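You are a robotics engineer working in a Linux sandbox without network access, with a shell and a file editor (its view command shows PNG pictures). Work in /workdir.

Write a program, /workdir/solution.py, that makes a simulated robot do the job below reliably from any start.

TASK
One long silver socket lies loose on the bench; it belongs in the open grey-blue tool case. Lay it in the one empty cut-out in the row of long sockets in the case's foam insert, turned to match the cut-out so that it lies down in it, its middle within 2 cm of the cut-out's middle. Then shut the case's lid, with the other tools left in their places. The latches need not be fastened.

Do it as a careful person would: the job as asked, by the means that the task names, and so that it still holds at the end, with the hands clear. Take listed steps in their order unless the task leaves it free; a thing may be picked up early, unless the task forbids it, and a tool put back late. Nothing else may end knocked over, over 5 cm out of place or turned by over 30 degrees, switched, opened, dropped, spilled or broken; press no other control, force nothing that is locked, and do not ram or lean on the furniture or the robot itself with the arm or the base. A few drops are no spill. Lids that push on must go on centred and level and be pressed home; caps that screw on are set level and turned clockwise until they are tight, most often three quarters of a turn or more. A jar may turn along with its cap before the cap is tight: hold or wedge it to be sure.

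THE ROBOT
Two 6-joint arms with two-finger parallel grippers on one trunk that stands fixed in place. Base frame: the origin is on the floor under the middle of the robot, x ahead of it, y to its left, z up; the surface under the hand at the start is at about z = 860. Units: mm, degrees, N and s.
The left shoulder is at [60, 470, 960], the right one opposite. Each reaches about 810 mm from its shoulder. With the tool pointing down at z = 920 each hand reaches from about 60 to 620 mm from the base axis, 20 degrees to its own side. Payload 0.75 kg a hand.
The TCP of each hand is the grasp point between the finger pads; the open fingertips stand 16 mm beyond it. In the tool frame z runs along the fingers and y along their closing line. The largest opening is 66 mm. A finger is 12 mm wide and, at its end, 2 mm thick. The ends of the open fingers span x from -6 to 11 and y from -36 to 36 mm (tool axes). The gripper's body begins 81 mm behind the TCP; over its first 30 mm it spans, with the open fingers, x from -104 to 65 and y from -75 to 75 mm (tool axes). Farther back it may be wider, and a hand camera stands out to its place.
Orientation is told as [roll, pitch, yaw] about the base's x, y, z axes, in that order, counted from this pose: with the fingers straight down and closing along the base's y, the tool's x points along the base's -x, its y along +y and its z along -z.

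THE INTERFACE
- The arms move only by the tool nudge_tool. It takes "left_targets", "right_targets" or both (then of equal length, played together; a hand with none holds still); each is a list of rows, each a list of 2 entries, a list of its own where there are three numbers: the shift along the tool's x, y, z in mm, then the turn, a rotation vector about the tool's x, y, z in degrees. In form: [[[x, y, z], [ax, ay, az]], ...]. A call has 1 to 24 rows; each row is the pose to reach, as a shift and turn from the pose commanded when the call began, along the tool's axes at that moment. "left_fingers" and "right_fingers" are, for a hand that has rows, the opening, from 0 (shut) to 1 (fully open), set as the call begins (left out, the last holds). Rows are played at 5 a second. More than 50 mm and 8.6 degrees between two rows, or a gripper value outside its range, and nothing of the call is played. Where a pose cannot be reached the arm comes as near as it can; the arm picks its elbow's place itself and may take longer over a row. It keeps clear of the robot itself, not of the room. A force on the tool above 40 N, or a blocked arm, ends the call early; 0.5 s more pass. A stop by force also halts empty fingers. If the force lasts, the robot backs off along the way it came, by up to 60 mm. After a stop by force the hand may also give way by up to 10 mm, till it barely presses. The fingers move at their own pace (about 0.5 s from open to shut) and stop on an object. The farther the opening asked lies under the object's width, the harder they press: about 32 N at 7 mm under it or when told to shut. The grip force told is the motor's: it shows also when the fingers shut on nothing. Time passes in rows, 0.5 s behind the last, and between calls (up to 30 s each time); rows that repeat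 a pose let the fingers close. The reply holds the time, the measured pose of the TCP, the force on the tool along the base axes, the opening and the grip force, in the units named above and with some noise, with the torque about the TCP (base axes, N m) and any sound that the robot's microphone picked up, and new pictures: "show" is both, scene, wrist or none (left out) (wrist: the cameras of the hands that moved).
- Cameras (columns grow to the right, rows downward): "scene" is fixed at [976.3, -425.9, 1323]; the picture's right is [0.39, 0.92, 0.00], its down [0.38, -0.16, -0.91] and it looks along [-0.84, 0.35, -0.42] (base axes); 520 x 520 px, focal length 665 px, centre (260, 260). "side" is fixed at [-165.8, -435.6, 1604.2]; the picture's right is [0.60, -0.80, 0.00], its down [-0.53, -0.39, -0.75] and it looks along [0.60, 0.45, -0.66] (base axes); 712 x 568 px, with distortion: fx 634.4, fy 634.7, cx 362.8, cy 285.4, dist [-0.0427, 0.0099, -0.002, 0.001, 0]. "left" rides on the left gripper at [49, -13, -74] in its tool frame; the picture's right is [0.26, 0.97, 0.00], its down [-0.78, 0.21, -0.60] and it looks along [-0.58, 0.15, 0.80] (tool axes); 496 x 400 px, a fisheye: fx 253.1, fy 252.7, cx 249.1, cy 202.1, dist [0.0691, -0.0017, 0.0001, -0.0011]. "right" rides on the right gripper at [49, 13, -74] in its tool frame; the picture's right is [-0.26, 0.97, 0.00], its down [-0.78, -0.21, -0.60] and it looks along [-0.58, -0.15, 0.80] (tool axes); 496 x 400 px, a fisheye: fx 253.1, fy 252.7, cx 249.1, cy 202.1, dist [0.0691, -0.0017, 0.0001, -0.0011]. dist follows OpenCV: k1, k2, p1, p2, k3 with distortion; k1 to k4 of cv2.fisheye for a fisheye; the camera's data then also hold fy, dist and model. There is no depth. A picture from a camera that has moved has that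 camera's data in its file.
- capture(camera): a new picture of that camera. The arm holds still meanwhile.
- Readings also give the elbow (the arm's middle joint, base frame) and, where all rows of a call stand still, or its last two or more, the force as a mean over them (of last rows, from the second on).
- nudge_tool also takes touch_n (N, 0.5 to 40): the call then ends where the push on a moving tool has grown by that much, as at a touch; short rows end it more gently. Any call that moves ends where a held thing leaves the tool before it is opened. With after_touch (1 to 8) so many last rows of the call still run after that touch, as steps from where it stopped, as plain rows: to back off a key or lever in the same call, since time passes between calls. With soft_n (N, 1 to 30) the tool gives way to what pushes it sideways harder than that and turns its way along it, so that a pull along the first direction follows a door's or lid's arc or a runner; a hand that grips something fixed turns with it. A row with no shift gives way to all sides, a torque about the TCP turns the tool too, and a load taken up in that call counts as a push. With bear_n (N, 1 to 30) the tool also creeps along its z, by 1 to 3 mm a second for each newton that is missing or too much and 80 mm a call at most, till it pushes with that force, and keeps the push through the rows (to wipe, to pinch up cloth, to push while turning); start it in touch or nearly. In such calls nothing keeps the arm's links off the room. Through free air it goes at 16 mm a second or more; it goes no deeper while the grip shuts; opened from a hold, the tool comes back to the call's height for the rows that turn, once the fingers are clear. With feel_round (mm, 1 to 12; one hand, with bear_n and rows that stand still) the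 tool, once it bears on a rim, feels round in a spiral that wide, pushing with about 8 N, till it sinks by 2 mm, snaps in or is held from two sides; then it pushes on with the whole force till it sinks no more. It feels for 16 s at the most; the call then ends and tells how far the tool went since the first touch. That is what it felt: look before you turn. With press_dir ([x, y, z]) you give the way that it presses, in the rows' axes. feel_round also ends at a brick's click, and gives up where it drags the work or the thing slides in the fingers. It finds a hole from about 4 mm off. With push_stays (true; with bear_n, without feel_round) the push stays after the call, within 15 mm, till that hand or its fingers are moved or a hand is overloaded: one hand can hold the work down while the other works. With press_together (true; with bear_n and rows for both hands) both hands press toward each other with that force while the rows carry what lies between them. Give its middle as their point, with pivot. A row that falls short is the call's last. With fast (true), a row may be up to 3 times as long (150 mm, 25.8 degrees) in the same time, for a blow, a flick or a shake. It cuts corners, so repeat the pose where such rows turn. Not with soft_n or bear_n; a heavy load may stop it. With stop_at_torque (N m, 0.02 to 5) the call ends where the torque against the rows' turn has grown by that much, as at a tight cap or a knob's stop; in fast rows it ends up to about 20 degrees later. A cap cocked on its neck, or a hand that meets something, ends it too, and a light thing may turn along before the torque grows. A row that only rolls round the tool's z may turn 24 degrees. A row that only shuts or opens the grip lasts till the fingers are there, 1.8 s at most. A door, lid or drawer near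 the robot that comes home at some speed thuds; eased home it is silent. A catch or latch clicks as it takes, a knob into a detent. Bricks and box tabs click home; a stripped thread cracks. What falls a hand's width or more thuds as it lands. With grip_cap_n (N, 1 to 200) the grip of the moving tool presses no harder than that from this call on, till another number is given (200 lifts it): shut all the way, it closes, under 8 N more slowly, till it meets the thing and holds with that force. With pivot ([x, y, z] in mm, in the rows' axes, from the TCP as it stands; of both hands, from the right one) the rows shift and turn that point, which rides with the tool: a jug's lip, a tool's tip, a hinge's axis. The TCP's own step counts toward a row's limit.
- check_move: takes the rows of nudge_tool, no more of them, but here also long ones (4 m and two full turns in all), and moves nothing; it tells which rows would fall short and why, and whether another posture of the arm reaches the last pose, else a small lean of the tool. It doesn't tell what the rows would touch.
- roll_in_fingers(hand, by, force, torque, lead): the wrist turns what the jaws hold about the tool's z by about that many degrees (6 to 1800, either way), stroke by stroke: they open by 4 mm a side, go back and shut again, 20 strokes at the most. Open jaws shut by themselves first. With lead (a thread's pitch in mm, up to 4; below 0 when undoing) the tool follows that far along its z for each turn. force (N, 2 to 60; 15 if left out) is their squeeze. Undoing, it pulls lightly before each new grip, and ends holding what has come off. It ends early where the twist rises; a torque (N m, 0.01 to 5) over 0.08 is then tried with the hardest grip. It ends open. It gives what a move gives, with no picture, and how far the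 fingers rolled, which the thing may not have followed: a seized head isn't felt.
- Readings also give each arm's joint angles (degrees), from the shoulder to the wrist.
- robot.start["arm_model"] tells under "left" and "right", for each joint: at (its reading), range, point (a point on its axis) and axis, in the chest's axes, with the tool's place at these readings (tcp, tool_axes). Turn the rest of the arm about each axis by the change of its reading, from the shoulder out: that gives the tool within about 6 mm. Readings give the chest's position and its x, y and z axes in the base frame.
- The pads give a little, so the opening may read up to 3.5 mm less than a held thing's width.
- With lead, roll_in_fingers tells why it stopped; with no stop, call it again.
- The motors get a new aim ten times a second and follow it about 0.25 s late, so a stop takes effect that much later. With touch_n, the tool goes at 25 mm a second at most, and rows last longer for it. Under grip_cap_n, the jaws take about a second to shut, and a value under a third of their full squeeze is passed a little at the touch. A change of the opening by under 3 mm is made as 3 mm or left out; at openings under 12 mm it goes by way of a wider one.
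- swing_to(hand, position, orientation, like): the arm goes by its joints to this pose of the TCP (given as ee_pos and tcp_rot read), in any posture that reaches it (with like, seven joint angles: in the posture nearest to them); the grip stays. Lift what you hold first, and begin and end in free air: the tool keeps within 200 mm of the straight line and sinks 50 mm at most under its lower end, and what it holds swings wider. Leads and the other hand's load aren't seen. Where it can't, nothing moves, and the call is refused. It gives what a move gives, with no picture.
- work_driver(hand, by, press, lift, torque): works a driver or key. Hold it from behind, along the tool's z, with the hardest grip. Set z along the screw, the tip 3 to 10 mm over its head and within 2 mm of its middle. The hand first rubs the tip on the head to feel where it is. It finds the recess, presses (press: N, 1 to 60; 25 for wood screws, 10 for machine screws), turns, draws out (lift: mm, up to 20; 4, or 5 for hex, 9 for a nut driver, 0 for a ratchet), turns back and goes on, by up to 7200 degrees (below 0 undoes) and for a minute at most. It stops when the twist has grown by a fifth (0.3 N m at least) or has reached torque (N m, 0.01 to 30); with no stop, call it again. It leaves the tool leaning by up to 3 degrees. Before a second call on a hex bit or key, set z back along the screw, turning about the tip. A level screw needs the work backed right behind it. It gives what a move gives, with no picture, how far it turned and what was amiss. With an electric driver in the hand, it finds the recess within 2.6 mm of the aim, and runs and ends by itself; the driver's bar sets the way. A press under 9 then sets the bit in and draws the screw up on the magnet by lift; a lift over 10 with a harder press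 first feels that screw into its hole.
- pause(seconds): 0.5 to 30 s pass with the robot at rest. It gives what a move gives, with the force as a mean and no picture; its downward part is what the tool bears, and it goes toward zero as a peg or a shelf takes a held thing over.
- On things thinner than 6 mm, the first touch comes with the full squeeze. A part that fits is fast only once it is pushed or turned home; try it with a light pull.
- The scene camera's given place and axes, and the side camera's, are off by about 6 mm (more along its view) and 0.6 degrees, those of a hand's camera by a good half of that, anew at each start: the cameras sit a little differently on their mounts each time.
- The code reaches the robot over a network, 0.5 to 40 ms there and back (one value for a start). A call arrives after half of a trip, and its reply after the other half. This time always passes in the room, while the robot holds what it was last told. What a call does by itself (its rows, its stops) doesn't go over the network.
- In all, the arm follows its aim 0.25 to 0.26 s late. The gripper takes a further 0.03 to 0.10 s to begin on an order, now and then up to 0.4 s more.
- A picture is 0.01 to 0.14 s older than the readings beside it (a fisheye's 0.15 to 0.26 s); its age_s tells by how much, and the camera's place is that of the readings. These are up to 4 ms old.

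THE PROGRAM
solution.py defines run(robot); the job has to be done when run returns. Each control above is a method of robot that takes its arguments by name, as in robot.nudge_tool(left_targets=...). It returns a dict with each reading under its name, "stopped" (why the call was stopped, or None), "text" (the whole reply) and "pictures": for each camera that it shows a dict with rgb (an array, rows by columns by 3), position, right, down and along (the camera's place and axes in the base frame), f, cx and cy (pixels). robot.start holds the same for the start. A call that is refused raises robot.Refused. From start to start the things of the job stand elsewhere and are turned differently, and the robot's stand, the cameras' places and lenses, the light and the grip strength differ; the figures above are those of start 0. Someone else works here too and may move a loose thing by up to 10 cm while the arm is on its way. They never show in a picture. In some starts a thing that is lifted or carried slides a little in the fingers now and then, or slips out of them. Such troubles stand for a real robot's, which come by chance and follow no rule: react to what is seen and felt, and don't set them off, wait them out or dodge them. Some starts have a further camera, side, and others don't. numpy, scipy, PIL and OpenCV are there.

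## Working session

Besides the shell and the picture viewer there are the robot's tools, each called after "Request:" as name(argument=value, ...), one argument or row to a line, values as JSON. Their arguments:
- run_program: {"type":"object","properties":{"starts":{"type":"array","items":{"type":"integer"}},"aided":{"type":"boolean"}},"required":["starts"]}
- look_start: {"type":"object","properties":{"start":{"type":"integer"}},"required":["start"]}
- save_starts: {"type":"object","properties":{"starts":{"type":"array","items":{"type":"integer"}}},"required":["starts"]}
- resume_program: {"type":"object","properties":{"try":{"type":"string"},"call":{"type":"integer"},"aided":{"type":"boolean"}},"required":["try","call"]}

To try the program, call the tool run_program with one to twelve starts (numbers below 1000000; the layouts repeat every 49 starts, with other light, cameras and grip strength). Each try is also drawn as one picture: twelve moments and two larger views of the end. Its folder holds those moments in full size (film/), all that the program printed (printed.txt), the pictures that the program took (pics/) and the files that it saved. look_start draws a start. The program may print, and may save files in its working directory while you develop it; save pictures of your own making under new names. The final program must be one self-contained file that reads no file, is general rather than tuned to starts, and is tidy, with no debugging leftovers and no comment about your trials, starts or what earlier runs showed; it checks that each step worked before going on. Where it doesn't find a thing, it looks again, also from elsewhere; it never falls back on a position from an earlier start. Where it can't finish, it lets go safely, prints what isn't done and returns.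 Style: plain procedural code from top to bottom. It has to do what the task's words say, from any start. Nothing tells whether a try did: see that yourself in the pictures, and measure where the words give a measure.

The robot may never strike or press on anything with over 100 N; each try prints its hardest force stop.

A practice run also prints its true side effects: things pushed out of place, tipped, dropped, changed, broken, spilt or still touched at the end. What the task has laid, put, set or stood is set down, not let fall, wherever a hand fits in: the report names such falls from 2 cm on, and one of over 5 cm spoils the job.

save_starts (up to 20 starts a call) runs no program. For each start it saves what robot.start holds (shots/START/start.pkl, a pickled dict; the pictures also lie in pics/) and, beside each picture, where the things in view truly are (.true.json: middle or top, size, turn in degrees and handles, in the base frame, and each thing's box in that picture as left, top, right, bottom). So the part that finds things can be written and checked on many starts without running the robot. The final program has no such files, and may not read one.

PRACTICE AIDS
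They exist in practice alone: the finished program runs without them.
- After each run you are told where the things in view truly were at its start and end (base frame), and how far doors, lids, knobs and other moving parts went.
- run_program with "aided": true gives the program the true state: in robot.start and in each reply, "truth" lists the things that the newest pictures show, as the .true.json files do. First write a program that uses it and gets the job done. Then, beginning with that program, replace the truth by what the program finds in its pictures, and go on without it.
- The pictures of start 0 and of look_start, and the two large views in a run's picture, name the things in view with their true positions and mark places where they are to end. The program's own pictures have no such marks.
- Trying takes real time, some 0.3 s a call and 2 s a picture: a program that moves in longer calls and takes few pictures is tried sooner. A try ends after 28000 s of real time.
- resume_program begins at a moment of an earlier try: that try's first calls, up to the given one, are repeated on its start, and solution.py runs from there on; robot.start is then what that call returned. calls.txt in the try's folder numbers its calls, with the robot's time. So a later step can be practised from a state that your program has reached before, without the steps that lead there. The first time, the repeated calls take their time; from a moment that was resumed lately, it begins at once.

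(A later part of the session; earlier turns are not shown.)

```bash
cd /workdir && cat src/d_plan.py src/e_vis.py
```

```text
# ---------------------------------------------------------------- keeping clear of the case

HAND_POINTS = np.vstack([
    lattice([-28, 0, 28], np.linspace(-76, 76, 7), [-105, -80]),
    lattice([-115, -85, -55], [-25, 25], [-140, -92]),
    lattice([45, 65], [-22, 0, 22], [-90, -65]),
    lattice([-32, 32], [-32, 32], [-130, -165, -200, -225])])
FINGER_POINTS = np.array([[x * wide, y * thick, z] for wide, thick, z in
                          ((27, 22, -62), (27, 22, -42), (18, 14, -20), (8, 3, TIP))
                          for x in (-1, 1) for y in (-1, 1)], float)


def to_case(case, points):
    return (points - case["origin"]) @ turn("z", case["yaw"])


def from_case(case, points):
    return points @ turn("z", case["yaw"]).T + case["origin"]


def case_distance(case, lid, points):
    """Distances of points from the case's base, and from its lid with the latches."""
    local = to_case(case, points)
    on_lid = (local - HINGE) @ turn("x", -lid)
    shell = box_distance(on_lid, [-CASE_HALF[0], -LID_LENGTH, 0], [CASE_HALF[0], 0, LID_DEPTH])
    latches = box_distance(on_lid, [-58, -LID_LENGTH - 20, 0], [58, -LID_LENGTH, LID_DEPTH])
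    return box_distance(local, [*-CASE_HALF - [0, 5], 0], [*CASE_HALF + [0, 5], RIM_Z + 3]), np.minimum(shell, latches)


def clearance(state, hand, joints, width=30.0, fingers_on=None):
    """The least distance of hand and forearm from the case and the bench, for an array of postures.

    fingers_on names what the fingers are meant to touch: the "bench" or the "foam".
    As long as the case is not found, all that lies lower than its lid counts as in the way.
    """
    position, rot, elbow = forward(hand, joints)
    fingers = FINGER_POINTS + np.sign(FINGER_POINTS) * [0, width / 2, 0]
    points = np.vstack([fingers, HAND_POINTS]) @ np.swapaxes(rot, -1, -2) + position[..., None, :]
    forearm = np.linspace(elbow, position - WRIST_TO_TCP * rot[..., 2], 10, axis=-2)
    points = np.concatenate([points, forearm], -2)
    radius = np.where(np.arange(points.shape[-2]) >= points.shape[-2] - 10, 30.0, 0.0)
    bench = points[..., 2] - BENCH_Z
    if state["case"] is None:
        return (bench - 160 - radius).min(-1)
    base, lid = case_distance(state["case"], state["lid"], points)
    if fingers_on:
        bench[..., :len(fingers)] = np.inf
    if fingers_on == "foam":
        base[..., :len(fingers)] = np.inf
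    return (np.minimum(np.minimum(base, bench) + 10, lid) - radius).min(-1)


def way_is_clear(state, hand, start, goal, width):
    """True if the straight joint move keeps a good distance, or at least as much as its ends have."""
    count = 3 + int((np.abs(goal - start) * [9, 9, 7, 3, 3, 2]).max() / 12)
    distance = clearance(state, hand, np.linspace(start, goal, count), width)
    steps = np.arange(count)
    needed = np.minimum(32.0, np.minimum(distance[0] - 3 + steps, distance[-1] - 3 + steps[::-1]))
    return bool((distance >= needed).all())


def retreats(state, hand, joints, width):
    """Postures above or beside this one that a straight joint move reaches, each with a cost."""
    position, rot, _ = forward(hand, joints)
    inward = unit((SHOULDER[hand] - position) * [1, 1, 0])
    across = np.cross(UP, inward)
    found = [(0.0, joints)]
    for rise, back, aside in lattice([0, 40, 80, 130, 180, 230], [0, 70, 150], [0, -70, 70]):
        for lean in (0, 10, 20, 35):
            via = inverse(hand, position + rise * UP + back * inward + aside * across,
                          from_rotvec(lean * across) @ rot)
            via[5] = joints[5] + wrap(via[5] - joints[5])
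            via[5] = np.clip(via[5], JOINT_LOW[5], JOINT_HIGH[5])
            if in_range(via) and (rise or back or aside):
                if clearance(state, hand, via, width) > 32 and way_is_clear(state, hand, joints, via, width):
                    found.append((rise + 0.3 * (back + abs(aside)), via))
                break
    return found


def travel(state, hand, goal, step=35.0):
    """Go to a posture round or over the case, as low as that is possible."""
    start, width = read_joints(state, hand), opening(state, hand)
    if way_is_clear(state, hand, start, goal, width):
        return follow(state, hand, [goal], step)
    pairs = itertools.product(retreats(state, hand, start, width), retreats(state, hand, goal, width))
    for (_, first), (_, second) in sorted(pairs, key=lambda pair: pair[0][0] + pair[1][0]):
        if way_is_clear(state, hand, first, second, width):
            return follow(state, hand, [first, second, goal], step)
    return False


# ---------------------------------------------------------------- what the things look like

SLOT_X = 26.5 * (np.arange(8) - 3.5)
SLOT_Y, SLOT_LENGTH = -20.4, 51.8
SLOT_RADII = np.array([8.8, 8.0, 7.5, 7.0, 6.4, 6.0, 6.0, 6.0])
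TOOL_CUTOUTS = [(-102.5, 16.2, 8.5, 22.3), (-102.5, 52.4, 26.9, 50.6), (56.4, 102.5, 30.7, 46.3)]
CHROME, FOAM, FLOOR, SHADE, WALL, RIM = 0.7, 0.0, -0.5, -0.7, -0.15, 0.8
TOOL_RODS = [((-42.8, 15.4, 12.4), 114.8, 2.8, CHROME), ((-94.0, 37.0, 17.2), 8.0, 10.0, 0.85),
             ((-60.0, 37.5, 14.4), 70.6, 10.8, -0.15), ((-18.0, 37.0, 17.7), 12.0, 8.0, 0.75),
             ((19.0, 36.4, 16.7), 61.6, 3.8, CHROME), ((78.7, 38.6, 14.5), 39.0, 4.4, 0.4),
             ((-43.2, 15.6, 22.4), 7.0, 4.6, 0.75)]


def hit_rod(eye, rays, middle, axis, length, radius):
    """Distances along the rays to a cylinder (inf where they miss), and its shade there if it is of chrome."""
    offset = eye - middle
    start, along = offset @ axis, rays @ axis + 1e-9
    square, half = 1 - along ** 2 + 1e-9, rays @ offset - along * start
    root = half ** 2 - square * (offset @ offset - start ** 2 - radius ** 2)
    side_in, side_out = [(-half + sign * np.sqrt(np.maximum(root, 0))) / square for sign in (-1, 1)]
    end_in, end_out = [(sign * np.sign(along) * length / 2 - start) / along for sign in (-1, 1)]
    enter = np.maximum(side_in, end_in)
    met = (root > 0) & (enter < np.minimum(side_out, end_out)) & (enter > 0)
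    height = offset[2] + side_in * rays[:, 2]
    mirrored = rays[:, 2] + np.where(end_in > side_in, 0, 2 * np.sqrt(np.maximum(root, 0)) * height / radius ** 2)
    return np.where(met, enter, np.inf), np.interp(mirrored, [-0.4, 0.2], [WALL, CHROME])


def at_height(eye, rays, height):
    """Distances along the rays to a level plane, and the points there."""
    distance = (height - eye[2]) / np.minimum(rays[..., 2], -1e-3)
    return distance, eye + rays * distance[..., None]


def outside_case(points):
    """Signed distance from the case's rounded outline."""
    return box_distance(points[..., :2], 13.0 - CASE_HALF, CASE_HALF - 13.0) - 13.0


def paint_case(eye, rays, empty):
    """Expected log brightness (NaN: anything) and distance along rays that look into the open case."""
    to_rim, on_rim = at_height(eye, rays, RIM_Z)
    to_foam, on_foam = at_height(eye, rays, FOAM_Z)
    on_floor = at_height(eye, rays, FLOOR_Z)[1]
    edge = outside_case(on_rim)
    inside = edge < -1.2
    value = np.where(inside & (outside_case(on_foam) < -1.2), FOAM, WALL)
    value[(edge > 0) & (outside_case(at_height(eye, rays, 3.0)[1]) > 0)] = FOAM
    value[(edge <= 0) & ~inside] = RIM
    distance = np.where(inside, to_foam, to_rim)
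    limit = to_foam.copy()
    slots = [(x - r - 0.6, x + r + 0.6, SLOT_Y - SLOT_LENGTH / 2, SLOT_Y + SLOT_LENGTH / 2)
             for x, r in zip(SLOT_X, SLOT_RADII)]
    for left, right, front, back in slots + TOOL_CUTOUTS:
        top, bottom = [(p[:, 0] > left) & (p[:, 0] < right) & (p[:, 1] > front) & (p[:, 1] < back)
                       for p in (on_foam, on_floor)]
        value[inside & top] = np.where(bottom, FLOOR, SHADE)[inside & top]
        limit[top] = np.inf
    limit[~inside] = to_rim[~inside]
    x_axis, y_axis = np.eye(3)[:2]
    rods = [((x, SLOT_Y, FLOOR_Z + r), SOCKET_LENGTH, r, CHROME, y_axis)
            for slot, (x, r) in enumerate(zip(SLOT_X, SLOT_RADII)) if slot != empty]
    for middle, length, radius, shade, axis in rods + [rod + (x_axis,) for rod in TOOL_RODS]:
        to_rod, mirrored = hit_rod(eye, rays, np.array(middle), axis, length, radius)
        seen = to_rod < limit
        value[seen] = mirrored[seen] if shade == CHROME else shade
        limit[seen] = distance[seen] = to_rod[seen]
    for x in (-48.0, 48.0):
        to_catch = hit_rod(eye, rays, np.array([x, -58.5, 19.0]), x_axis, 12.0, 2.0)[0]
        seen = (to_catch < np.inf) & (edge > 0) & (eye[1] < -40)
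        value[seen], distance[seen] = CHROME, to_catch[seen]
    value[(edge > 7) | (on_rim[:, 1] > CASE_HALF[1] - 2)] = np.nan
    return value, distance


def paint_socket(eye, rays):
    """The same for a socket that lies along x at the origin, before something dark."""
    axis = np.array([1.0, 0.0, 0.0])
    distance, mirrored = hit_rod(eye, rays, np.zeros(3), axis, SOCKET_LENGTH, SOCKET_RADIUS)
    around = hit_rod(eye, rays, np.zeros(3), axis, SOCKET_LENGTH + 24, SOCKET_RADIUS + 10)[0]
    met = distance < np.inf
    value = np.where(met, np.maximum(mirrored, 0.15), np.where(around < np.inf, FOAM, np.nan))
    return value, np.where(met, distance, np.linalg.norm(eye))


# ---------------------------------------------------------------- pictures

def project(view, points):
    """Fisheye pixels of points in the base frame."""
    local = (points - view["eye"]) @ view["axes"]
    radius = np.hypot(local[..., 0], local[..., 1]) + 1e-9
    angle = np.arctan2(radius, local[..., 2])
    spread = angle * np.polyval([*view["dist"][::-1], 1.0], np.minimum(angle, 1.5) ** 2) / radius
    return local[..., :2] * spread[..., None] * view["focal"] + view["centre"]


def outline_mask(view, points, margin):
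    """The pixels that the convex hull of some points covers."""
    pairs = np.array(list(itertools.combinations(points, 2)))
    pixels = project(view, np.linspace(pairs[:, 0], pairs[:, 1], 7)).round().astype(np.int32)
    mask = np.zeros(view["free"].shape, np.uint8)
    hull = cv2.convexHull(pixels.reshape(-1, 2))
    cv2.fillConvexPoly(mask, hull, 1)
    cv2.polylines(mask, [hull], True, 1, 2 * margin + 1)
    return mask > 0


def make_lens(picture, position, rot):
    """A hand camera in its tool's frame, with the ray of each pixel."""
    left, _, right = np.linalg.svd(np.array([picture["right"], picture["down"], picture["along"]], float).T)
    lens = {"eye": (np.array(picture["position"]) - position) @ rot, "axes": rot.T @ left @ right,
            "focal": np.array([picture["f"], picture["fy"]]), "centre": np.array([picture["cx"], picture["cy"]]),
            "dist": np.array(picture["dist"])}
    height, breadth = picture["rgb"].shape[:2]
    flat = (np.dstack(np.meshgrid(np.arange(breadth), np.arange(height))) - lens["centre"]) / lens["focal"]
    radius = np.linalg.norm(flat, axis=-1) + 1e-9
    angles = np.linspace(0, 1.5, 300)
    angle = np.interp(radius, angles * np.polyval([*lens["dist"][::-1], 1.0], angles ** 2), angles)
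    return dict(lens, rays=np.dstack([flat * (np.sin(angle) / radius)[..., None], np.cos(angle)]), free=radius < 1.1)


def between_fingers(lens, width, margin):
    """The pixels that the fingers leave free."""
    free, fingers = lens["free"].copy(), FINGER_POINTS + np.sign(FINGER_POINTS) * [0, width / 2, 0]
    for side in (-1, 1):
        outer = fingers[fingers[:, 1] * side > 0]
        free &= ~outline_mask(lens, np.vstack([outer, outer * [1, 0, 1] + [0, side * width / 2, 0]]), margin)
    return free


def camera_pose(state, belief, hand, reported):
    """Where a hand's camera is at these joint readings, given a belief about the errors."""
    lens, (joint_error, mount_error) = state["lens"][hand], arm_errors(belief, hand)
    position, rot, _ = forward(hand, reported + joint_error)
    return position + rot @ (lens["eye"] + lens["axes"] @ mount_error), rot @ lens["axes"]


def look(state, hand):
    """A new picture of the hand's camera, as log brightness, with the camera's pose."""
    rgb = state["robot"].capture(camera=hand)["pictures"][hand]["rgb"]
    lens, reported = state["lens"][hand], inverse(hand, *reported_pose(state, hand))
    eye, axes = camera_pose(state, state["belief"], hand, reported)
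    return dict(lens, hand=hand, reported=reported, eye=eye, axes=axes, rgb=rgb,
                free=between_fingers(lens, opening(state, hand), 8), grey=np.log(rgb.mean(-1).astype(np.float32) + 6))


def band_pass(image, weight, sigma):
    """Detail of about that size, from the weighted pixels alone."""
    def blur(size):
        return cv2.GaussianBlur(image * weight, (0, 0), size) / (cv2.GaussianBlur(weight, (0, 0), size) + 1e-4)
    return blur(sigma) - blur(3 * sigma + 2)


def align(view, paint, reach, pose, leeway, blurs):
    """Shift and turn a model until it matches the picture; gives its pose and how well it correlates.

    The model lies within reach of its origin. leeway tells how far it may plausibly shift along and
    turn about its own axes; blurs are the sizes of detail to match, from coarse to fine.
    """
    origin, rot = pose
    moved, score = np.zeros(6), 0.0
    for blur in blurs:
        eye = (view["eye"] - origin) @ rot
        rays = view["rays"] @ (view["axes"].T @ rot)
        near = view["free"] & (eye @ eye - np.minimum(rays @ eye, 0) ** 2 < reach ** 2)
        model, distance = np.full(near.shape, np.nan, np.float32), np.zeros(near.shape)
        model[near], distance[near] = paint(eye, rays[near])
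        known = ~np.isnan(model)
        if known.sum() < 150:
            return pose, 0.0
        left, top, breadth, height = cv2.boundingRect(known.astype(np.uint8))
        box = np.s_[top:top + height, left:left + breadth]
        known, model = known[box], np.nan_to_num(model[box])
        weight = known.astype(np.float32)
        points = eye + rays[box][known] * distance[box][known][:, None]
        sigma = max(1.0, blur * view["focal"][0] / np.median(distance[box][known]))
        expected = band_pass(model, weight, sigma)
        slope = np.stack(np.gradient(expected)[::-1], -1)[known]
        expected = expected[known]
        pixels = project(view, points @ rot.T + origin)
        nudges = [points + 0.1 * axis for axis in np.eye(3)] + [points @ turn(axis, 0.1).T for axis in "xyz"]
        jacobian = np.stack([((project(view, nudged @ rot.T + origin) - pixels) * slope).sum(-1) / 0.1
                             for nudged in nudges], -1)
        where = np.zeros(known.shape + (2,), np.float32)
        for _ in range(5):
            where[known] = project(view, points @ rot.T + origin)
            seen = cv2.remap(view["grey"], where, None, cv2.INTER_LINEAR, borderMode=cv2.BORDER_REPLICATE)
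            level = np.median(seen[known & (model < 0.1)] if (model[known] < 0.1).any() else seen)
            seen = band_pass(np.clip(seen - level, -0.6, 0.8).astype(np.float32), weight, sigma)[known]
            score = seen @ expected / np.sqrt((seen @ seen) * (expected @ expected) + 1e-9)
            error = seen / max(seen @ expected / (expected @ expected + 1e-9), 0.4) - expected
            noise = 1.5 * np.median(np.abs(error)) + 0.01
            trust = 1 / (1 + (error / (3 * noise)) ** 2) / (noise ** 2 * 40 * sigma ** 2)
            step = -np.linalg.solve((jacobian.T * trust) @ jacobian + np.diag(np.power(leeway, -2.0)),
                                    (jacobian.T * trust) @ error + moved / np.square(leeway))
            moved += step
            origin, rot = origin + rot @ step[:3], rot @ from_rotvec(step[3:])
    return (origin, rot), float(score)
```

```bash
cd /workdir && cat src/f_find.py src/g_choose.py
```

```text
# ---------------------------------------------------------------- finding the things

FOAM_POINTS = lattice(np.linspace(-100, 100, 9), np.linspace(-45, 45, 4), [FOAM_Z])


def top_view(view, height, low, high, step):
    """The picture laid on a level plane: brightness, what of it is seen, and the points."""
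    x, y = np.meshgrid(np.arange(low[0], high[0], step), np.arange(low[1], high[1], step))
    points = np.dstack([x, y, np.full(x.shape, height)])
    pixels = project(view, points).astype(np.float32)
    seen = cv2.remap(view["free"].astype(np.float32), pixels, None, cv2.INTER_NEAREST)
    seen *= unit(points - view["eye"])[..., 2] < -0.45
    return cv2.remap(view["grey"], pixels, None, cv2.INTER_LINEAR), seen, points


def case_patterns(step):
    """The open case from straight above, for all the ways that it can be turned."""
    x, y = np.meshgrid(*[np.arange(-125, 126, step)] * 2)
    eye = 3000.0 * UP
    rays = unit(np.dstack([x, y, 0 * x]) - eye).reshape(-1, 3)
    for yaw in range(-180, 180, 6):
        model = paint_case(eye, rays @ turn("z", yaw), None)[0].reshape(x.shape).astype(np.float32)
        weight = np.isfinite(model).astype(np.float32)
        pattern = band_pass(np.nan_to_num(model), weight, 3.0 / step) * weight
        yield yaw, pattern / np.linalg.norm(pattern)


def fit_case(view, pose, empty, blurs=(5, 3, 1.5, 0.8), leeway=(30, 30, 30, 6, 6, 6)):
    return align(view, lambda eye, rays: paint_case(eye, rays, empty), 135, pose, np.array(leeway), blurs)


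def share_seen(view, points):
    """The share of each set of points that falls on free pixels."""
    column, row = np.moveaxis(project(view, points).round().astype(int) + 1, -1, 0)
    free = np.pad(view["free"], 1)
    return free[np.clip(row, 0, free.shape[0] - 1), np.clip(column, 0, free.shape[1] - 1)].mean(-1)


def darkest_slot(view, pose):
    """Which cut-out of the row is empty, if the picture shows that plainly."""
    levels = []
    for x, radius in zip(SLOT_X, SLOT_RADII):
        points = lattice(x + np.array([-2, 0, 2]), SLOT_Y + np.linspace(-16, 16, 9), [FLOOR_Z + 1.5 * radius])
        points = points @ pose[1].T + pose[0]
        grey = cv2.remap(view["grey"], project(view, points).astype(np.float32)[None], None, cv2.INTER_LINEAR)
        levels.append(grey.mean() if share_seen(view, points) > 0.9 else np.inf)
    first, second = np.sort(levels)[:2]
    return int(np.argmin(levels)) if np.isfinite(levels).sum() >= 6 and second - first > 0.25 else None


def search_case(view):
    """The best match for the case in a picture, wherever it may lie."""
    step, guesses = 2.5, []
    patterns = list(case_patterns(step))
    for tilt in lattice([-5, 0, 5], [-5, 0, 5], [0]):
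        lean = from_rotvec(tilt)
        leaned = dict(view, axes=lean @ view["axes"])
        grey, seen, points = top_view(leaned, BENCH_Z + FOAM_Z + 3, (80, -620), (760, 420), step)
        detail = band_pass(grey, seen, 3.0 / step) * seen
        detail /= np.sqrt(cv2.GaussianBlur(detail ** 2, (0, 0), 25 / step) + 0.003)
        for yaw, pattern in patterns:
            _, match, _, (column, row) = cv2.minMaxLoc(cv2.matchTemplate(detail, pattern, cv2.TM_CCORR))
            middle = points[row + len(pattern) // 2, column + len(pattern) // 2] - (FOAM_Z + 3) * UP
            guesses.append((match, view["eye"] + (middle - view["eye"]) @ lean, lean.T @ turn("z", yaw)))
    guesses.sort(key=lambda guess: -guess[0])
    return max((fit_case(view, guess[1:], None, (4, 2.5)) for guess in guesses[:4]), key=lambda fit: fit[1])[0]


def learn_from_case(state, view, pose, noise):
    """Correct the belief about the arm and the case by one sighting, as a Kalman filter does."""
    origin, rot = (pose[0] - view["eye"]) @ view["axes"], view["axes"].T @ pose[1]

    def misfit(belief):
        eye, axes = camera_pose(state, belief, view["hand"], view["reported"])
        return np.r_[eye + axes @ origin - [*belief[18:20], BENCH_Z], to_rotvec(axes @ rot @ turn("z", -belief[20]))]

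    belief, doubt = state["belief"], state["doubt"]
    for moved in (state["case"] is None, True):
        if moved:
            belief[18:] = *pose[0][:2], heading(pose[1][:, 0])
        doubt[18:, 18:] += np.eye(3) * (1e5 if moved else 0.1)
        error = misfit(belief)
        slope = np.stack([(misfit(belief + 0.01 * axis) - error) / 0.01 for axis in np.eye(21)], 1)
        weight = np.linalg.inv(slope @ doubt @ slope.T + np.diag(np.square(noise * np.array([2, 2, 2, 0.6, 0.6, 0.3]))))
        if moved or error @ weight @ error < 40:
            break
    gain = doubt @ slope.T @ weight
    belief -= gain @ error
    doubt -= gain @ slope @ doubt
    state["case"] = {"origin": np.array([*belief[18:20], BENCH_Z]), "yaw": belief[20]}
    state["sightings"][view["hand"]] += 1
    view["eye"], view["axes"] = camera_pose(state, belief, view["hand"], view["reported"])


def case_pose(state):
    return state["case"]["origin"], turn("z", state["case"]["yaw"])


def sight_case(state, view):
    """Find the open case in a picture and learn from it; True if it shows well enough."""
    for known in ([True, False] if state["case"] else [False]):
        pose = fit_case(view, case_pose(state), state["empty"], (8, 5, 3))[0] if known else search_case(view)
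        empty = darkest_slot(view, pose) if state["empty"] is None else state["empty"]
        pose, score = fit_case(view, pose, empty, (2.5, 1.5, 1.0))
        share = share_seen(view, FOAM_POINTS @ pose[1].T + pose[0])
        debug("sight", view["hand"], known, empty, round(score, 2), round(share, 2), pose[0], to_rotvec(pose[1]))
        if score > 0.6 and share > 0.4:
            state["empty"] = empty
            learn_from_case(state, view, pose, max(1.0, np.linalg.norm(pose[0] - view["eye"]) / 280) / share)
            return True
    return False


def without_case(view, pose, lid):
    """The view without the pixels that show the case."""
    base = lattice([-117, 117], [-62, 62], [0, RIM_Z])
    shell = lattice([-117, 117], [-LID_LENGTH - 22, 0], [-3, LID_DEPTH + 3]) @ turn("x", -lid).T + HINGE
    free = view["free"].copy()
    for corners in (base, shell):
        points = corners @ pose[1].T + pose[0]
        if (unit(points - view["eye"]) @ view["axes"][:, 2]).max() > 0.3:
            free &= ~outline_mask(view, points, 1)
    return dict(view, free=free)


def socket_guesses(view, low, high):
    """Places and headings where something bright, of a socket's size, lies alone on the bench."""
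    step = 2.0
    grey, seen, points = top_view(view, BENCH_Z + SOCKET_RADIUS, low, high, step)
    x, y = np.meshgrid(*[np.arange(-44, 45, step)] * 2)
    yaws, contrasts = np.arange(0, 180, 15), []
    for yaw in yaws:
        along, across = np.moveaxis(np.dstack([x, y]) @ turn("z", yaw)[:2, :2], -1, 0)
        means = []
        for ahead, aside, length in ((-10, 0, 20), (10, 0, 20), (0, -14, 40), (0, 14, 40), (-36, 0, 12), (36, 0, 12)):
            box = ((np.abs(along - ahead) <= length / 2) & (np.abs(across - aside) <= 4.5)).astype(np.float32)
            share, total = [cv2.filter2D(image, -1, box / box.sum(), borderType=cv2.BORDER_CONSTANT)
                            for image in (seen, grey * seen)]
            means.append(np.where(share > (0.7 if len(means) < 2 else 0.15), total / (share + 1e-4), np.nan))
        sides, ends = np.fmax(*means[2:4]), np.fmax(*means[4:])
        contrasts.append(np.nan_to_num(np.minimum(*means[:2]) - (2 * sides + ends) / 3))
    contrast = np.max(contrasts, axis=0)
    rows, columns = np.nonzero((contrast > 0.15) & (contrast >= cv2.dilate(contrast, np.ones((17, 17), np.uint8))))
    order = np.argsort(-contrast[rows, columns])[:8]
    return [(points[row, column], turn("z", yaws[np.argmax([layer[row, column] for layer in contrasts])]))
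            for row, column in zip(rows[order], columns[order])]


def fit_socket(view, pose, leeway=(12, 12, 0.01, 0.01, 0.01, 15)):
    """Align the socket's model, with the dark streaks on the chrome filled in."""
    size = 1 + 2 * int(2.0 * view["focal"][0] / np.linalg.norm(pose[0] - view["eye"]))
    filled = cv2.morphologyEx(view["grey"], cv2.MORPH_CLOSE, cv2.getStructuringElement(cv2.MORPH_ELLIPSE, (size, size)))
    return align(dict(view, grey=filled), paint_socket, 45, pose, np.array(leeway), (3, 2, 1.2, 0.8))


def front_edge(view):
    """The x of the bench's near edge, if the picture shows it: the farthest long line across the robot's front."""
    step = 2.0
    grey, seen, points = top_view(view, BENCH_Z, (140, view["eye"][1] - 260), (400, view["eye"][1] + 260), step)
    seen = cv2.erode(seen, np.ones((7, 7), np.uint8))
    slope = np.abs(np.gradient(cv2.GaussianBlur(grey, (0, 0), 1.5), axis=1))
    lines = cv2.dilate(np.minimum(slope, 0.1), np.ones((1, 3), np.uint8)) * seen
    strength = np.where(seen.sum(0) > 150 / step, lines.sum(0) / (seen.sum(0) + 1e-6), 0)
    debug("edge", round(float(strength.max()), 3), points[0, np.argmax(strength), 0])
    if strength.max() < 0.05:
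        return None
    return points[0, np.flatnonzero(strength > 0.8 * strength.max())[-1], 0]
# ---------------------------------------------------------------- choosing where to look and how to grip

GRIP_DEPTH, HEEL = 11.0, 10
PITCHES = np.arange(-45, 46, 5)
SIDE_OPENING = 36.0


def viewpoints(state, hand, points, distance, sides=(UP,)):
    """Postures from which the hand's camera sees the points, the best first.

    A view from one of the given sides is preferred, and one that differs from those that this hand has had.
    """
    lens = state["lens"][hand]
    free = cv2.erode(between_fingers(lens, FULL_OPENING, 8).astype(np.uint8), np.ones((25, 25), np.uint8), borderValue=0)
    rots = tool_down(*lattice(range(-180, 180, 15), range(-40, 51, 10), range(-45, 46, 15)).T)
    aim = rots @ unit(np.array([-0.14, 0.0, 1.0]))
    eyes = points.mean(0) - distance * aim
    positions = eyes - rots @ lens["eye"]
    joints = inverse(hand, positions, rots)
    usable = in_range(joints, -4)
    rots, aim, eyes, positions, joints = [values[usable] for values in (rots, aim, eyes, positions, joints)]
    share = share_seen(dict(lens, free=free > 0), (points - positions[:, None]) @ rots)
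    if state["case"]:
        sight_lines = np.linspace(points + 15 * UP, eyes[:, None], 40, axis=-2)
        share *= (case_distance(state["case"], state["lid"], sight_lines)[1].min(-1) > 4).mean(-1)
    cost = 80 * (1 - share) + 0.6 * len(sides) * np.degrees(np.arccos((-aim @ np.transpose(sides)).max(-1)))
    cost += 0.03 * np.abs(joints - read_joints(state, hand)).sum(-1)
    for earlier in state["looked"][hand][-3:]:
        cost += 0.5 * np.maximum(70 - np.linalg.norm(joints - earlier, axis=-1), 0)
    usable = (share > 0.5) & (aim[:, 2] < -0.6) & (clearance(state, hand, joints, FULL_OPENING) > 40)
    return joints[usable][np.argsort(cost[usable])]


def look_at(state, hand, points, distance, sides=(UP,)):
    """Take the hand's camera to where it sees the points and look; None if there is no such place."""
    for joints in viewpoints(state, hand, points, distance, sides)[:4]:
        if travel(state, hand, joints):
            state["looked"][hand].append(joints)
            return look(state, hand)
    return None


def grip_options(state, hand, places, rolls, width, fingers_on):
    """The best tool rotation, and its cost, for each place (x, y, z, yaw of the tool's x) and each pitch."""
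    places = np.reshape(places, (-1, 1, 1, 4))
    flip, roll = lattice([0, 180], rolls).T
    yaw, pitch, roll = np.broadcast_arrays(places[..., 3] + flip, PITCHES[:, None], roll)
    rot = tool_down(yaw, pitch, roll)
    cost = 0.2 * np.abs(pitch) + 0.5 * np.maximum(np.abs(pitch) - 25, 0) + 0.1 * roll ** 2
    for back in (GRIP_DEPTH, GRIP_DEPTH + 55):
        joints = inverse(hand, places[..., :3] - back * rot[..., 2], rot)
        margin = np.minimum(joints - JOINT_LOW, JOINT_HIGH - joints).min(-1)
        cost = np.where(margin > 1, cost + 0.8 * np.maximum(12 - margin, 0), np.inf)
        cost += 0.1 * np.maximum(80 - joints[..., 2], 0)
        possible = np.isfinite(cost)
        room = clearance(state, hand, joints[possible], width, fingers_on)
        cost[possible] += np.where(room > 10, np.maximum(30 - room, 0), np.inf)
    return cost.min(-1), np.take_along_axis(rot, np.argmin(cost, -1)[..., None, None, None], 2)[:, :, 0]


def slot_middle(state):
    """The middle of a socket that lies in the empty cut-out."""
    return from_case(state["case"], np.array([SLOT_X[state["empty"]], SLOT_Y, FLOOR_Z + SOCKET_RADIUS]))


def relay_spots(state, middle):
    """Places and headings on the free bench where the socket could be set down, each with a cost."""
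    near = min(middle[0], state["case"]["origin"][0]) if state["edge"] is None else state["edge"] + 55
    spots = lattice(near + np.array([0, 25, 55, 90]), np.arange(-200, 230, 30), [BENCH_Z + SOCKET_RADIUS], range(0, 180, 20))
    gap = np.minimum(*case_distance(state["case"], state["lid"], spots[:, :3]))
    cost = 0.03 * np.linalg.norm(spots[:, :3] - middle, axis=1) + 0.3 * np.maximum(near + 50 - spots[:, 0], 0)
    return spots[gap > 50], (cost + 0.3 * np.maximum(80 - gap, 0))[gap > 50]


def plan_move(state, socket):
    """The best way to move the socket on: into its cut-out, or to a spot from where that can be done.

    Gives the hand, whether it grips the ends, the tool's rotation at both places, and the spot, if any.
    """
    here = np.array([*socket[0], heading(socket[1][:, 0])])
    slot = [*slot_middle(state), state["case"]["yaw"] + 90]
    plans, takes, lays = [], {}, {}
    for hand in HANDS:
        lay_cost, lay = grip_options(state, hand, slot, (-15, -8, 0, 8, 15), 24, "foam")
        lays[hand] = np.r_[lay_cost[0, HEEL // 5:], [np.inf] * (HEEL // 5)]
        take_cost, take = takes[hand] = grip_options(state, hand, here, (-10, 0, 10), SIDE_OPENING, "bench")
        pitch = np.argmin(take_cost[0] + lays[hand])
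        plans.append({"cost": take_cost[0, pitch] + lays[hand][pitch], "hand": hand, "endwise": False, "spot": None,
                      "take": take[0, pitch], "leave": lay[0, pitch + HEEL // 5]})
    if min(plan["cost"] for plan in plans) > 35:
        spots, spot_cost = relay_spots(state, socket[0])
        sideways = {hand: grip_options(state, hand, spots, (-10, 0, 10), SIDE_OPENING, "bench") for hand in HANDS}
        onward = 25 + spot_cost + np.min([(sideways[hand][0] + lays[hand]).min(1) for hand in HANDS], 0)
        change = np.abs(PITCHES[:, None] - PITCHES)
        for hand, endwise in itertools.product(HANDS, (False, True)):
            (take_cost, take), (leave_cost, leave) = takes[hand], sideways[hand]
            if endwise:
                take_cost, take = grip_options(state, hand, here + [0, 0, 0, 90], [0], FULL_OPENING, "bench")
                leave_cost, leave = grip_options(state, hand, spots + [0, 0, 0, 90], [0], FULL_OPENING, "bench")
            extra = 15 + 0.1 * change if endwise else np.where(change <= 5, change, np.inf)
            total = take_cost.T + extra + (leave_cost + onward[:, None])[:, None]
            spot, first, second = np.unravel_index(np.argmin(total), total.shape)
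            plans.append({"cost": total.min(), "hand": hand, "endwise": endwise, "spot": spots[spot, :3],
                          "take": take[0, first], "leave": leave[spot, second]})
    return min(plans, key=lambda plan: plan["cost"])
```

```bash
cd /workdir && cat src/h_survey.py src/i_work.py src/j_lid.py src/dbg.py exp5.py dev.py show.py
```

```text
# ---------------------------------------------------------------- looking round

def park(state, hand):
    """The posture in which a hand waits on its own side."""
    return inverse(hand, np.array([300.0, 0.9 * SHOULDER[hand][1], 1130.0]), tool_down(180))


def use_hand(state, hand):
    """Take the other hand out of the way."""
    other = HANDS[1 - HANDS.index(hand)]
    if np.abs(read_joints(state, other) - park(state, other)).max() > 10 and not travel(state, other, park(state, other)):
        raise GiveUp("the %s arm cannot get out of the way" % other)


def patch(x, y, size):
    return lattice(x + np.array([-size, 0, size]), y + np.array([-size, 0, size]), [BENCH_Z])


def find_case(state):
    """Look over the bench until the case is seen."""
    for x, y in ((400, -200), (400, -40), (480, -300), (320, -300), (400, 100), (500, -100), (300, -50), (400, 280)):
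        hand = "left" if y > 0 else "right"
        use_hand(state, hand)
        view = look_at(state, hand, patch(x, y, 70), 380)
        if view and sight_case(state, view):
            return
    raise GiveUp("the open case was not found")


def study_case(state, hand):
    """Look at the case from several sides, which shows this arm's errors and the empty cut-out."""
    for distance in (330, 280, 240, 400, 300):
        points = from_case(state["case"], FOAM_POINTS)
        if state["sightings"][hand] >= 3 and state["empty"] is not None:
            return
        if len(viewpoints(state, hand, points, distance)):
            use_hand(state, hand)
            view = look_at(state, hand, points, distance)
            if view:
                sight_case(state, view)


def best_socket(state, view, guesses):
    """The best match for a loose socket among some guesses, or None."""
    fits = [fit_socket(view, guess) for guess in guesses]
    fits = [fit for fit in fits if fit[1] > 0.72 and case_distance(state["case"], state["lid"], fit[0][0])[0] > 0]
    debug("socket", view["hand"], [(round(fit[1], 2), fit[0][0], round(heading(fit[0][1][:, 0]))) for fit in fits])
    return max(fits, key=lambda fit: fit[1])[0] if fits else None


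def socket_near(state, view, socket):
    """The socket in a picture, if it lies near where it is expected."""
    view = without_case(view, case_pose(state), state["lid"])
    expected = socket[0], turn("z", heading(socket[1][:, 0]))
    guesses = socket_guesses(view, socket[0][:2] - 110, socket[0][:2] + 110)
    return best_socket(state, view, [expected] + [guess for guess in guesses[:4] if np.linalg.norm(guess[0] - socket[0]) < 70])


def find_socket(state, places):
    """Look over the bench for the loose socket, and confirm it by a second, closer look."""
    for x, y in places:
        hand = "left" if y > 0 else "right"
        use_hand(state, hand)
        view = look_at(state, hand, patch(x, y, 70), 330)
        if not view:
            continue
        view = without_case(view, case_pose(state), state["lid"])
        if state["edge"] is None and state["sightings"][hand] > 1:
            state["edge"] = front_edge(view)
        guess = best_socket(state, view, socket_guesses(view, ((state["edge"] or 220) - 45, y - 330), (640, y + 330)))
        view = guess and look_at(state, hand, patch(*guess[0][:2], 25), 220)
        socket = view and socket_near(state, view, guess)
        if socket:
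            return socket
    return None


# ---------------------------------------------------------------- moving the socket

def feel_down(state, hand, direction, depth):
    """Move along a downward direction in small steps until the TCP no longer sinks; True at such a touch."""
    start, rot = read_pose(state, hand)
    sunk = 0.0
    for aim in np.arange(3.5, depth + 7, 3.5):
        follow(state, hand, [inverse(hand, start - aim * direction / direction[2], rot)], learn=False)
        before, sunk = sunk, start[2] - read_pose(state, hand)[0][2]
        if aim - sunk > 4 and sunk - before < 1.2:
            debug("touch", round(sunk, 1), "of", aim, state["reading"][hand + "_ft_force"])
            return True
    return False


def back_off(state, hand, distance):
    position, rot = read_pose(state, hand)
    return follow(state, hand, [inverse(hand, position - distance * rot[:, 2], rot)], 15.0)


def holds(state, hand, endwise=False):
    width = SOCKET_LENGTH if endwise else 2 * SOCKET_RADIUS
    return width - 5 < opening(state, hand) < width + 4


def pick_up(state, plan, socket):
    """Grip the socket and lift it. Gives where it was last seen, and its pose in the tool if it is held."""
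    hand, rot = plan["hand"], plan["take"]
    width = FULL_OPENING if plan["endwise"] else SIDE_OPENING
    use_hand(state, hand)
    set_fingers(state, hand, width)
    if not travel(state, hand, inverse(hand, socket[0] - (GRIP_DEPTH + 55) * rot[:, 2], rot)):
        return socket, None
    for back in (25, 10 if state["sightings"][hand] > 1 else 20):
        seen = socket_near(state, look(state, hand), socket)
        if not seen:
            return None, None
        twist = wrap(heading(seen[1][:, 0]) - heading(socket[1][:, 0]), 180)
        if np.linalg.norm(seen[0] - socket[0]) > 30 or abs(twist) > 15:
            return seen, None
        socket, rot = seen, turn("z", twist) @ rot
        if not settle(state, hand, socket[0] - (GRIP_DEPTH + back) * rot[:, 2], rot, 1.5):
            return socket, None
    if feel_down(state, hand, rot[:, 2], 2 * back + 5):
        settle(state, hand, read_pose(state, hand)[0] + 1.5 * UP, rot, 1.0)
        set_fingers(state, hand, 0)
    position, rot = read_pose(state, hand)
    debug("gripped", opening(state, hand), (socket[0] - position) @ rot)
    if not holds(state, hand, plan["endwise"]):
        set_fingers(state, hand, width)
    back_off(state, hand, 35)
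    if not holds(state, hand, plan["endwise"]):
        return None, None
    along = rot[:, 0] if not plan["endwise"] else rot[:, 1]
    return socket, ((socket[0] - position) @ rot * [1, 0, 1], rot.T @ turn("z", heading(along)))


def set_down(state, plan, held):
    """Put the socket on the bench at the plan's spot. Gives where it should lie, or None if it was lost."""
    hand, rot = plan["hand"], plan["leave"]
    goal = plan["spot"] - rot @ held[0]
    arrived = (travel(state, hand, inverse(hand, goal - 45 * rot[:, 2], rot))
               and follow(state, hand, [inverse(hand, goal - 20 * rot[:, 2], rot)], 15.0)
               and holds(state, hand, plan["endwise"]) and feel_down(state, hand, rot[:, 2], 45))
    if not arrived:
        return None
    position, rot = read_pose(state, hand)
    follow(state, hand, [inverse(hand, position + 0.5 * UP, rot)], learn=False)
    set_fingers(state, hand, FULL_OPENING if plan["endwise"] else 30)
    back_off(state, hand, 55)
    middle = position + rot @ held[0]
    return np.array([*middle[:2], BENCH_Z + SOCKET_RADIUS]), turn("z", heading(rot @ held[1][:, 0]))


def held_and_case(state, hand, held):
    """From one picture: the socket's pose in the tool, and the pose of the case (None if it is not there)."""
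    view = look(state, hand)
    position, rot = read_pose(state, hand)
    guesses = [(position + rot @ (held[0] + slide * held[1][:, 0]), rot @ held[1]) for slide in (0, -7, 7)]
    socket, score = max((fit_socket(view, guess, (6, 1, 0.01, 0.01, 2, 1)) for guess in guesses), key=lambda fit: fit[1])
    seen = (socket[0] - position) @ rot, rot.T @ socket[1]
    debug("held", round(score, 2), seen[0], to_rotvec(held[1].T @ seen[1]))
    if score > 0.4:
        held = seen
    corners = (lattice([-28, 28], [-8, 8], [-8, 8]) @ held[1].T + held[0]) @ rot.T + position
    view["free"] &= ~outline_mask(view, corners, 2)
    pose, score = fit_case(view, case_pose(state), state["empty"], (4, 2, 1, 0.6), (5, 5, 3, 0.5, 0.5, 1))
    debug("case", round(score, 2), to_case(state["case"], pose[0]), to_rotvec(case_pose(state)[1].T @ pose[1]))
    return held, pose if score > 0.45 else None


def lay_in(state, plan, held):
    """Dip the socket's near end into the cut-out, slide it up to the end wall and let the socket down."""
    hand, rot = plan["hand"], plan["leave"]
    if not travel(state, hand, inverse(hand, slot_middle(state) - (GRIP_DEPTH + 45) * rot[:, 2], rot)):
        return False
    for height in (22, 15, 15):
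        if not holds(state, hand):
            return False
        held, case = held_and_case(state, hand, held)
        if not case:
            return False
        axis = rot @ held[1][:, 0]
        toward = case[1][:, 1] * np.sign(case[1][:, 1] @ axis)
        rot = turn("z", heading(toward) - heading(axis)) @ rot
        slot = case[0] + case[1] @ [SLOT_X[state["empty"]], SLOT_Y, FLOOR_Z + SOCKET_RADIUS]
        goal = slot - 4 * toward + height * UP - rot @ held[0]
        debug("dip", round(np.degrees(np.arcsin(-axis[2])), 1), "move", (goal - read_pose(state, hand)[0]) @ case[1])
        settle(state, hand, goal, rot, 0.8 if height < 20 else 2.0)
    if not (feel_down(state, hand, -UP, 16) and holds(state, hand)):
        return False
    position = read_pose(state, hand)[0]
    debug("down", (position - goal) @ case[1]); look(state, hand)
    follow(state, hand, [inverse(hand, np.r_[(goal + 8.5 * toward)[:2], position[2]], rot)], 3.0, learn=False)
    debug("slid", (read_pose(state, hand)[0] - goal) @ case[1], state["reading"][hand + "_ft_force"]); look(state, hand)
    set_fingers(state, hand, 22)
    look(state, hand)
    back_off(state, hand, 50)
    return True


# ---------------------------------------------------------------- shutting the lid

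def straddle(angle, lean):
    """Where (y, z in the case frame) the open fingertips' middle goes to have the lid between them at an angle.

    The outer fingertip stays a little inside the arc of the lid's edge.
    """
    middles = lattice(np.arange(-110, 60, 2), np.arange(20, 110, 2))
    half = FULL_OPENING / 2 * np.array([np.cos(np.radians(lean)), np.sin(np.radians(lean))])
    tips = middles[:, None] + [-half, half]
    miss = 1.7 * (np.degrees(np.arctan2(tips[..., 1], -tips[..., 0])).mean(1) - angle)
    return HINGE[1:] + middles[np.argmin(np.hypot(miss, np.linalg.norm(tips, axis=-1).max(1) - (LID_LENGTH - 19)))]


def lid_route(first_lean, last_lean):
    """Fingertip places and leans toward the front that take the lid from open to shut and then let it go."""
    angles = np.linspace(LID_OPEN + 2, 29, 12)
    leans = np.interp(angles, [55, LID_OPEN], [last_lean, first_lean])
    route = [(*straddle(angle, lean), lean) for angle, lean in zip(angles, leans)]
    half = FULL_OPENING / 2 * np.array([np.cos(np.radians(last_lean)), np.sin(np.radians(last_lean))])
    route += [(*(half + front_tip), last_lean) for front_tip in ([-47, RIM_Z + 11], [-56, RIM_Z + 8], [-68, RIM_Z + 8])]
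    return np.array(route)


def plan_lid(state):
    """The hand and the joint waypoints for shutting the lid; the first lies clear of it."""
    plans = []
    for first_lean, last_lean in lattice([0, 15, 30, 45], [30, 45]):
        y, z, lean = lid_route(first_lean, last_lean).T
        for hand, side, pitch in itertools.product(HANDS, (0, 180), range(-20, 21, 10)):
            rots = case_pose(state)[1] @ turn("x", lean) @ tool_down(side, pitch)
            positions = from_case(state["case"], np.c_[0 * y, y, z]) - TIP * rots[..., 2]
            positions += 15 * np.sin(np.radians(pitch)) * -turn("z", state["case"]["yaw"] + side)[:, 0]
            joints = inverse(hand, np.r_[[positions[0] - 55 * rots[0, :, 2]], positions], np.r_[rots[:1], rots])
            margin = np.minimum(joints - JOINT_LOW, JOINT_HIGH - joints).min()
            if margin > 0 and np.abs(np.diff(joints, axis=0)).max() < 30:
                cost = 2 * max(15 - margin, 0) + 0.4 * abs(pitch) + 0.1 * abs(first_lean - 15) + 0.1 * last_lean
                plans.append((cost + max(25 - clearance(state, hand, joints[0], FULL_OPENING), 0), hand, joints))
                debug_plan = first_lean, last_lean, side, pitch, round(margin)
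                plans[-1] += (debug_plan,)
    if not plans:
        raise GiveUp("the lid is out of reach")
    return min(plans, key=lambda plan: plan[0])[1:]


def shut_lid(state):
    """Tip the lid over with the back finger, ease it down on the front finger, and press it home."""
    hand, joints, info = plan_lid(state)
    debug("lid", hand, info)
    use_hand(state, hand)
    set_fingers(state, hand, FULL_OPENING)
    if not (travel(state, hand, joints[0]) and follow(state, hand, joints[1:2], 15.0)):
        return False
    look(state, hand)
    follow(state, hand, joints[2:], 5.0, learn=False)
    look(state, hand)
    state["lid"] = 0.0
    position, rot = read_pose(state, hand)
    follow(state, hand, [inverse(hand, position + 40 * UP, rot)], 15.0)
    set_fingers(state, hand, 8)
    top = from_case(state["case"], np.array([0, -32, HINGE[2] + LID_DEPTH]))
    cost, rots = grip_options(state, hand, [*top, heading(rot[:, 0])], (-20, -10, 0, 10, 20), 8, "foam")
    rot = rots[0, np.argmin(cost)]
    debug(ypr(rot))
    travel(state, hand, inverse(hand, top - TIP * rot[:, 2] + 35 * UP, rot))
    settle(state, hand, top - TIP * rot[:, 2] + 12 * UP, rot)
    touched = feel_down(state, hand, -UP, 22)
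    position, rot = read_pose(state, hand)
    gap = (position + FINGER_POINTS @ rot.T)[:, 2].min() - top[2]
    debug("lid gap", gap)
    back_off(state, hand, 60)
    return touched and gap < 5


import pickle
LOG=[]
np.set_printoptions(precision=1,suppress=True,linewidth=200)
def debug(*a): print(*a)
def things(r): return {x['name']:x for x in r.get('truth',[])}
_look=look
def look(state,hand):
    v=_look(state,hand)
    LOG.append(dict(view={k:x for k,x in v.items() if k not in('rays','grey')},pose=read_pose(state,hand),width=opening(state,hand),belief=state['belief'].copy(),case=state['case'],lens={k:x for k,x in state['lens'][hand].items() if k!='rays'}))
    return v
def dsave(state): pickle.dump(dict(lens=state['lens'],log=LOG),open('log.pkl','wb'))
def ypr(R):
    a=Rotation.from_matrix(R@np.diag([1.,-1,-1])).as_euler('ZXY',degrees=True); return '%.0f,%.0f,%.0f'%(a[0],a[2],a[1])
def run(robot):
    state=new_state(robot)
    try:
        for hand in HANDS:
            state["lens"][hand]=make_lens(robot.start["pictures"][hand],*reported_pose(state,hand))
        for hand in HANDS: swing(state,hand,park(state,hand))
        find_case(state)
        for hand in HANDS[::-1]: study_case(state,hand)
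        debug(state['belief'],state['sightings'])
        socket=find_socket(state,[(310,120),(420,120),(350,280)])
        plan=plan_move(state,socket); hand=plan['hand']
        debug(hand,plan['cost'],plan['spot'],ypr(plan['take']),ypr(plan['leave']),'edge',state['edge'])
        socket,held=pick_up(state,plan,socket)
        if held:
            rot=plan['leave']; goal=slot_middle(state) if plan['spot'] is None else plan['spot']
            travel(state,hand,inverse(hand,goal-(GRIP_DEPTH+55)*rot[:,2],rot)); look(state,hand)
            settle(state,hand,goal-GRIP_DEPTH*rot[:,2]+25*UP,rot); look(state,hand)
            settle(state,hand,goal-GRIP_DEPTH*rot[:,2]+16*UP,rot); look(state,hand)
            feel(state,hand,-UP,20); look(state,hand)
            set_fingers(state,hand,22); look(state,hand)
            back_off(state,hand,30); look(state,hand)
    finally: dsave(state)
import glob,pickle,sys,time
src=''.join(open(f).read() for f in sorted(glob.glob('/workdir/src/[a-z]_*.py')))
exec(src)
np.set_printoptions(precision=1,suppress=True,linewidth=220)
def view_of(l):
    h=l['cam']; st={'reading':l['r']}
    return make_view(l['pic'],*read_pose(st,h),l['r'][h+'_gripper_width'])
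def load(d): return pickle.load(open(f'/workdir/runs/{d}/log.pkl','rb'))
def overlay(l,view,paint,pose,sc=1.5,rows=260):
    origin,rot=pose; eye=(view['eye']-origin)@rot
    rays=cv2.resize(view['rays'],None,fx=sc,fy=sc)@(view['axes'].T@rot)
    m=paint(eye,unit(rays.reshape(-1,3)))[0].reshape(rays.shape[:2]); m=np.nan_to_num(m,nan=0)
    e=(np.abs(np.diff(m,axis=0,append=0))+np.abs(np.diff(m,axis=1,append=0)))>0.01
    im=cv2.resize((255*(l['pic']['rgb'][:,:,::-1]/255.)**0.7).astype(np.uint8),None,fx=sc,fy=sc,interpolation=cv2.INTER_CUBIC)
    fr=cv2.resize(view['free'].astype(np.uint8),im.shape[1::-1],interpolation=cv2.INTER_NEAREST)
    im[e&(fr>0)]=(im[e&(fr>0)]*.5+np.array([0,0,255])*.5).astype(np.uint8)
    cs,_=cv2.findContours(fr,cv2.RETR_LIST,cv2.CHAIN_APPROX_NONE); cv2.drawContours(im,cs,-1,(0,255,0),1)
    return im[:int(rows*sc)]
def tile(ims,n,f='/workdir/v/a.png'):
    h=max(i.shape[0] for i in ims); w=max(i.shape[1] for i in ims)
    ims=[cv2.copyMakeBorder(i,0,h-i.shape[0],0,w-i.shape[1],0) for i in ims]
    while len(ims)%n: ims.append(np.zeros_like(ims[0]))
    cv2.imwrite(f,np.vstack([np.hstack(ims[i:i+n]) for i in range(0,len(ims),n)]))
def debug(*a): print(*a)
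def ypr(R):
    a=Rotation.from_matrix(R@np.diag([1.,-1,-1])).as_euler('ZXY',degrees=True); return '%.0f,%.0f,%.0f'%(a[0],a[2],a[1])
from dev import *
def views(d):
    D=load(d); out=[]
    for l in D['log']:
        v=dict(l['view']); v['rays']=D['lens'][v['hand']]['rays']; v['grey']=np.log(v['rgb'].mean(-1).astype(np.float32)+6); l['view']=v; out.append(l)
    return out
def gam(v): return (255*(v['rgb'][:,:,::-1]/255.)**0.7).astype(np.uint8)
if __name__=='__main__':
    ims=[]
    for a in sys.argv[2:]:
        d,r=a.split(':'); V=views(d)
        for i in eval(f'np.r_[{r.replace("..",":")}]'):
            im=cv2.resize(gam(V[i]['view'])[20:300,110:390],None,fx=1.4,fy=1.4,interpolation=cv2.INTER_CUBIC); cv2.putText(im,f'{d[9:]}:{i%len(V)}',(4,16),0,.5,(0,255,255)); ims.append(im)
    tile(ims,int(sys.argv[1]))
```

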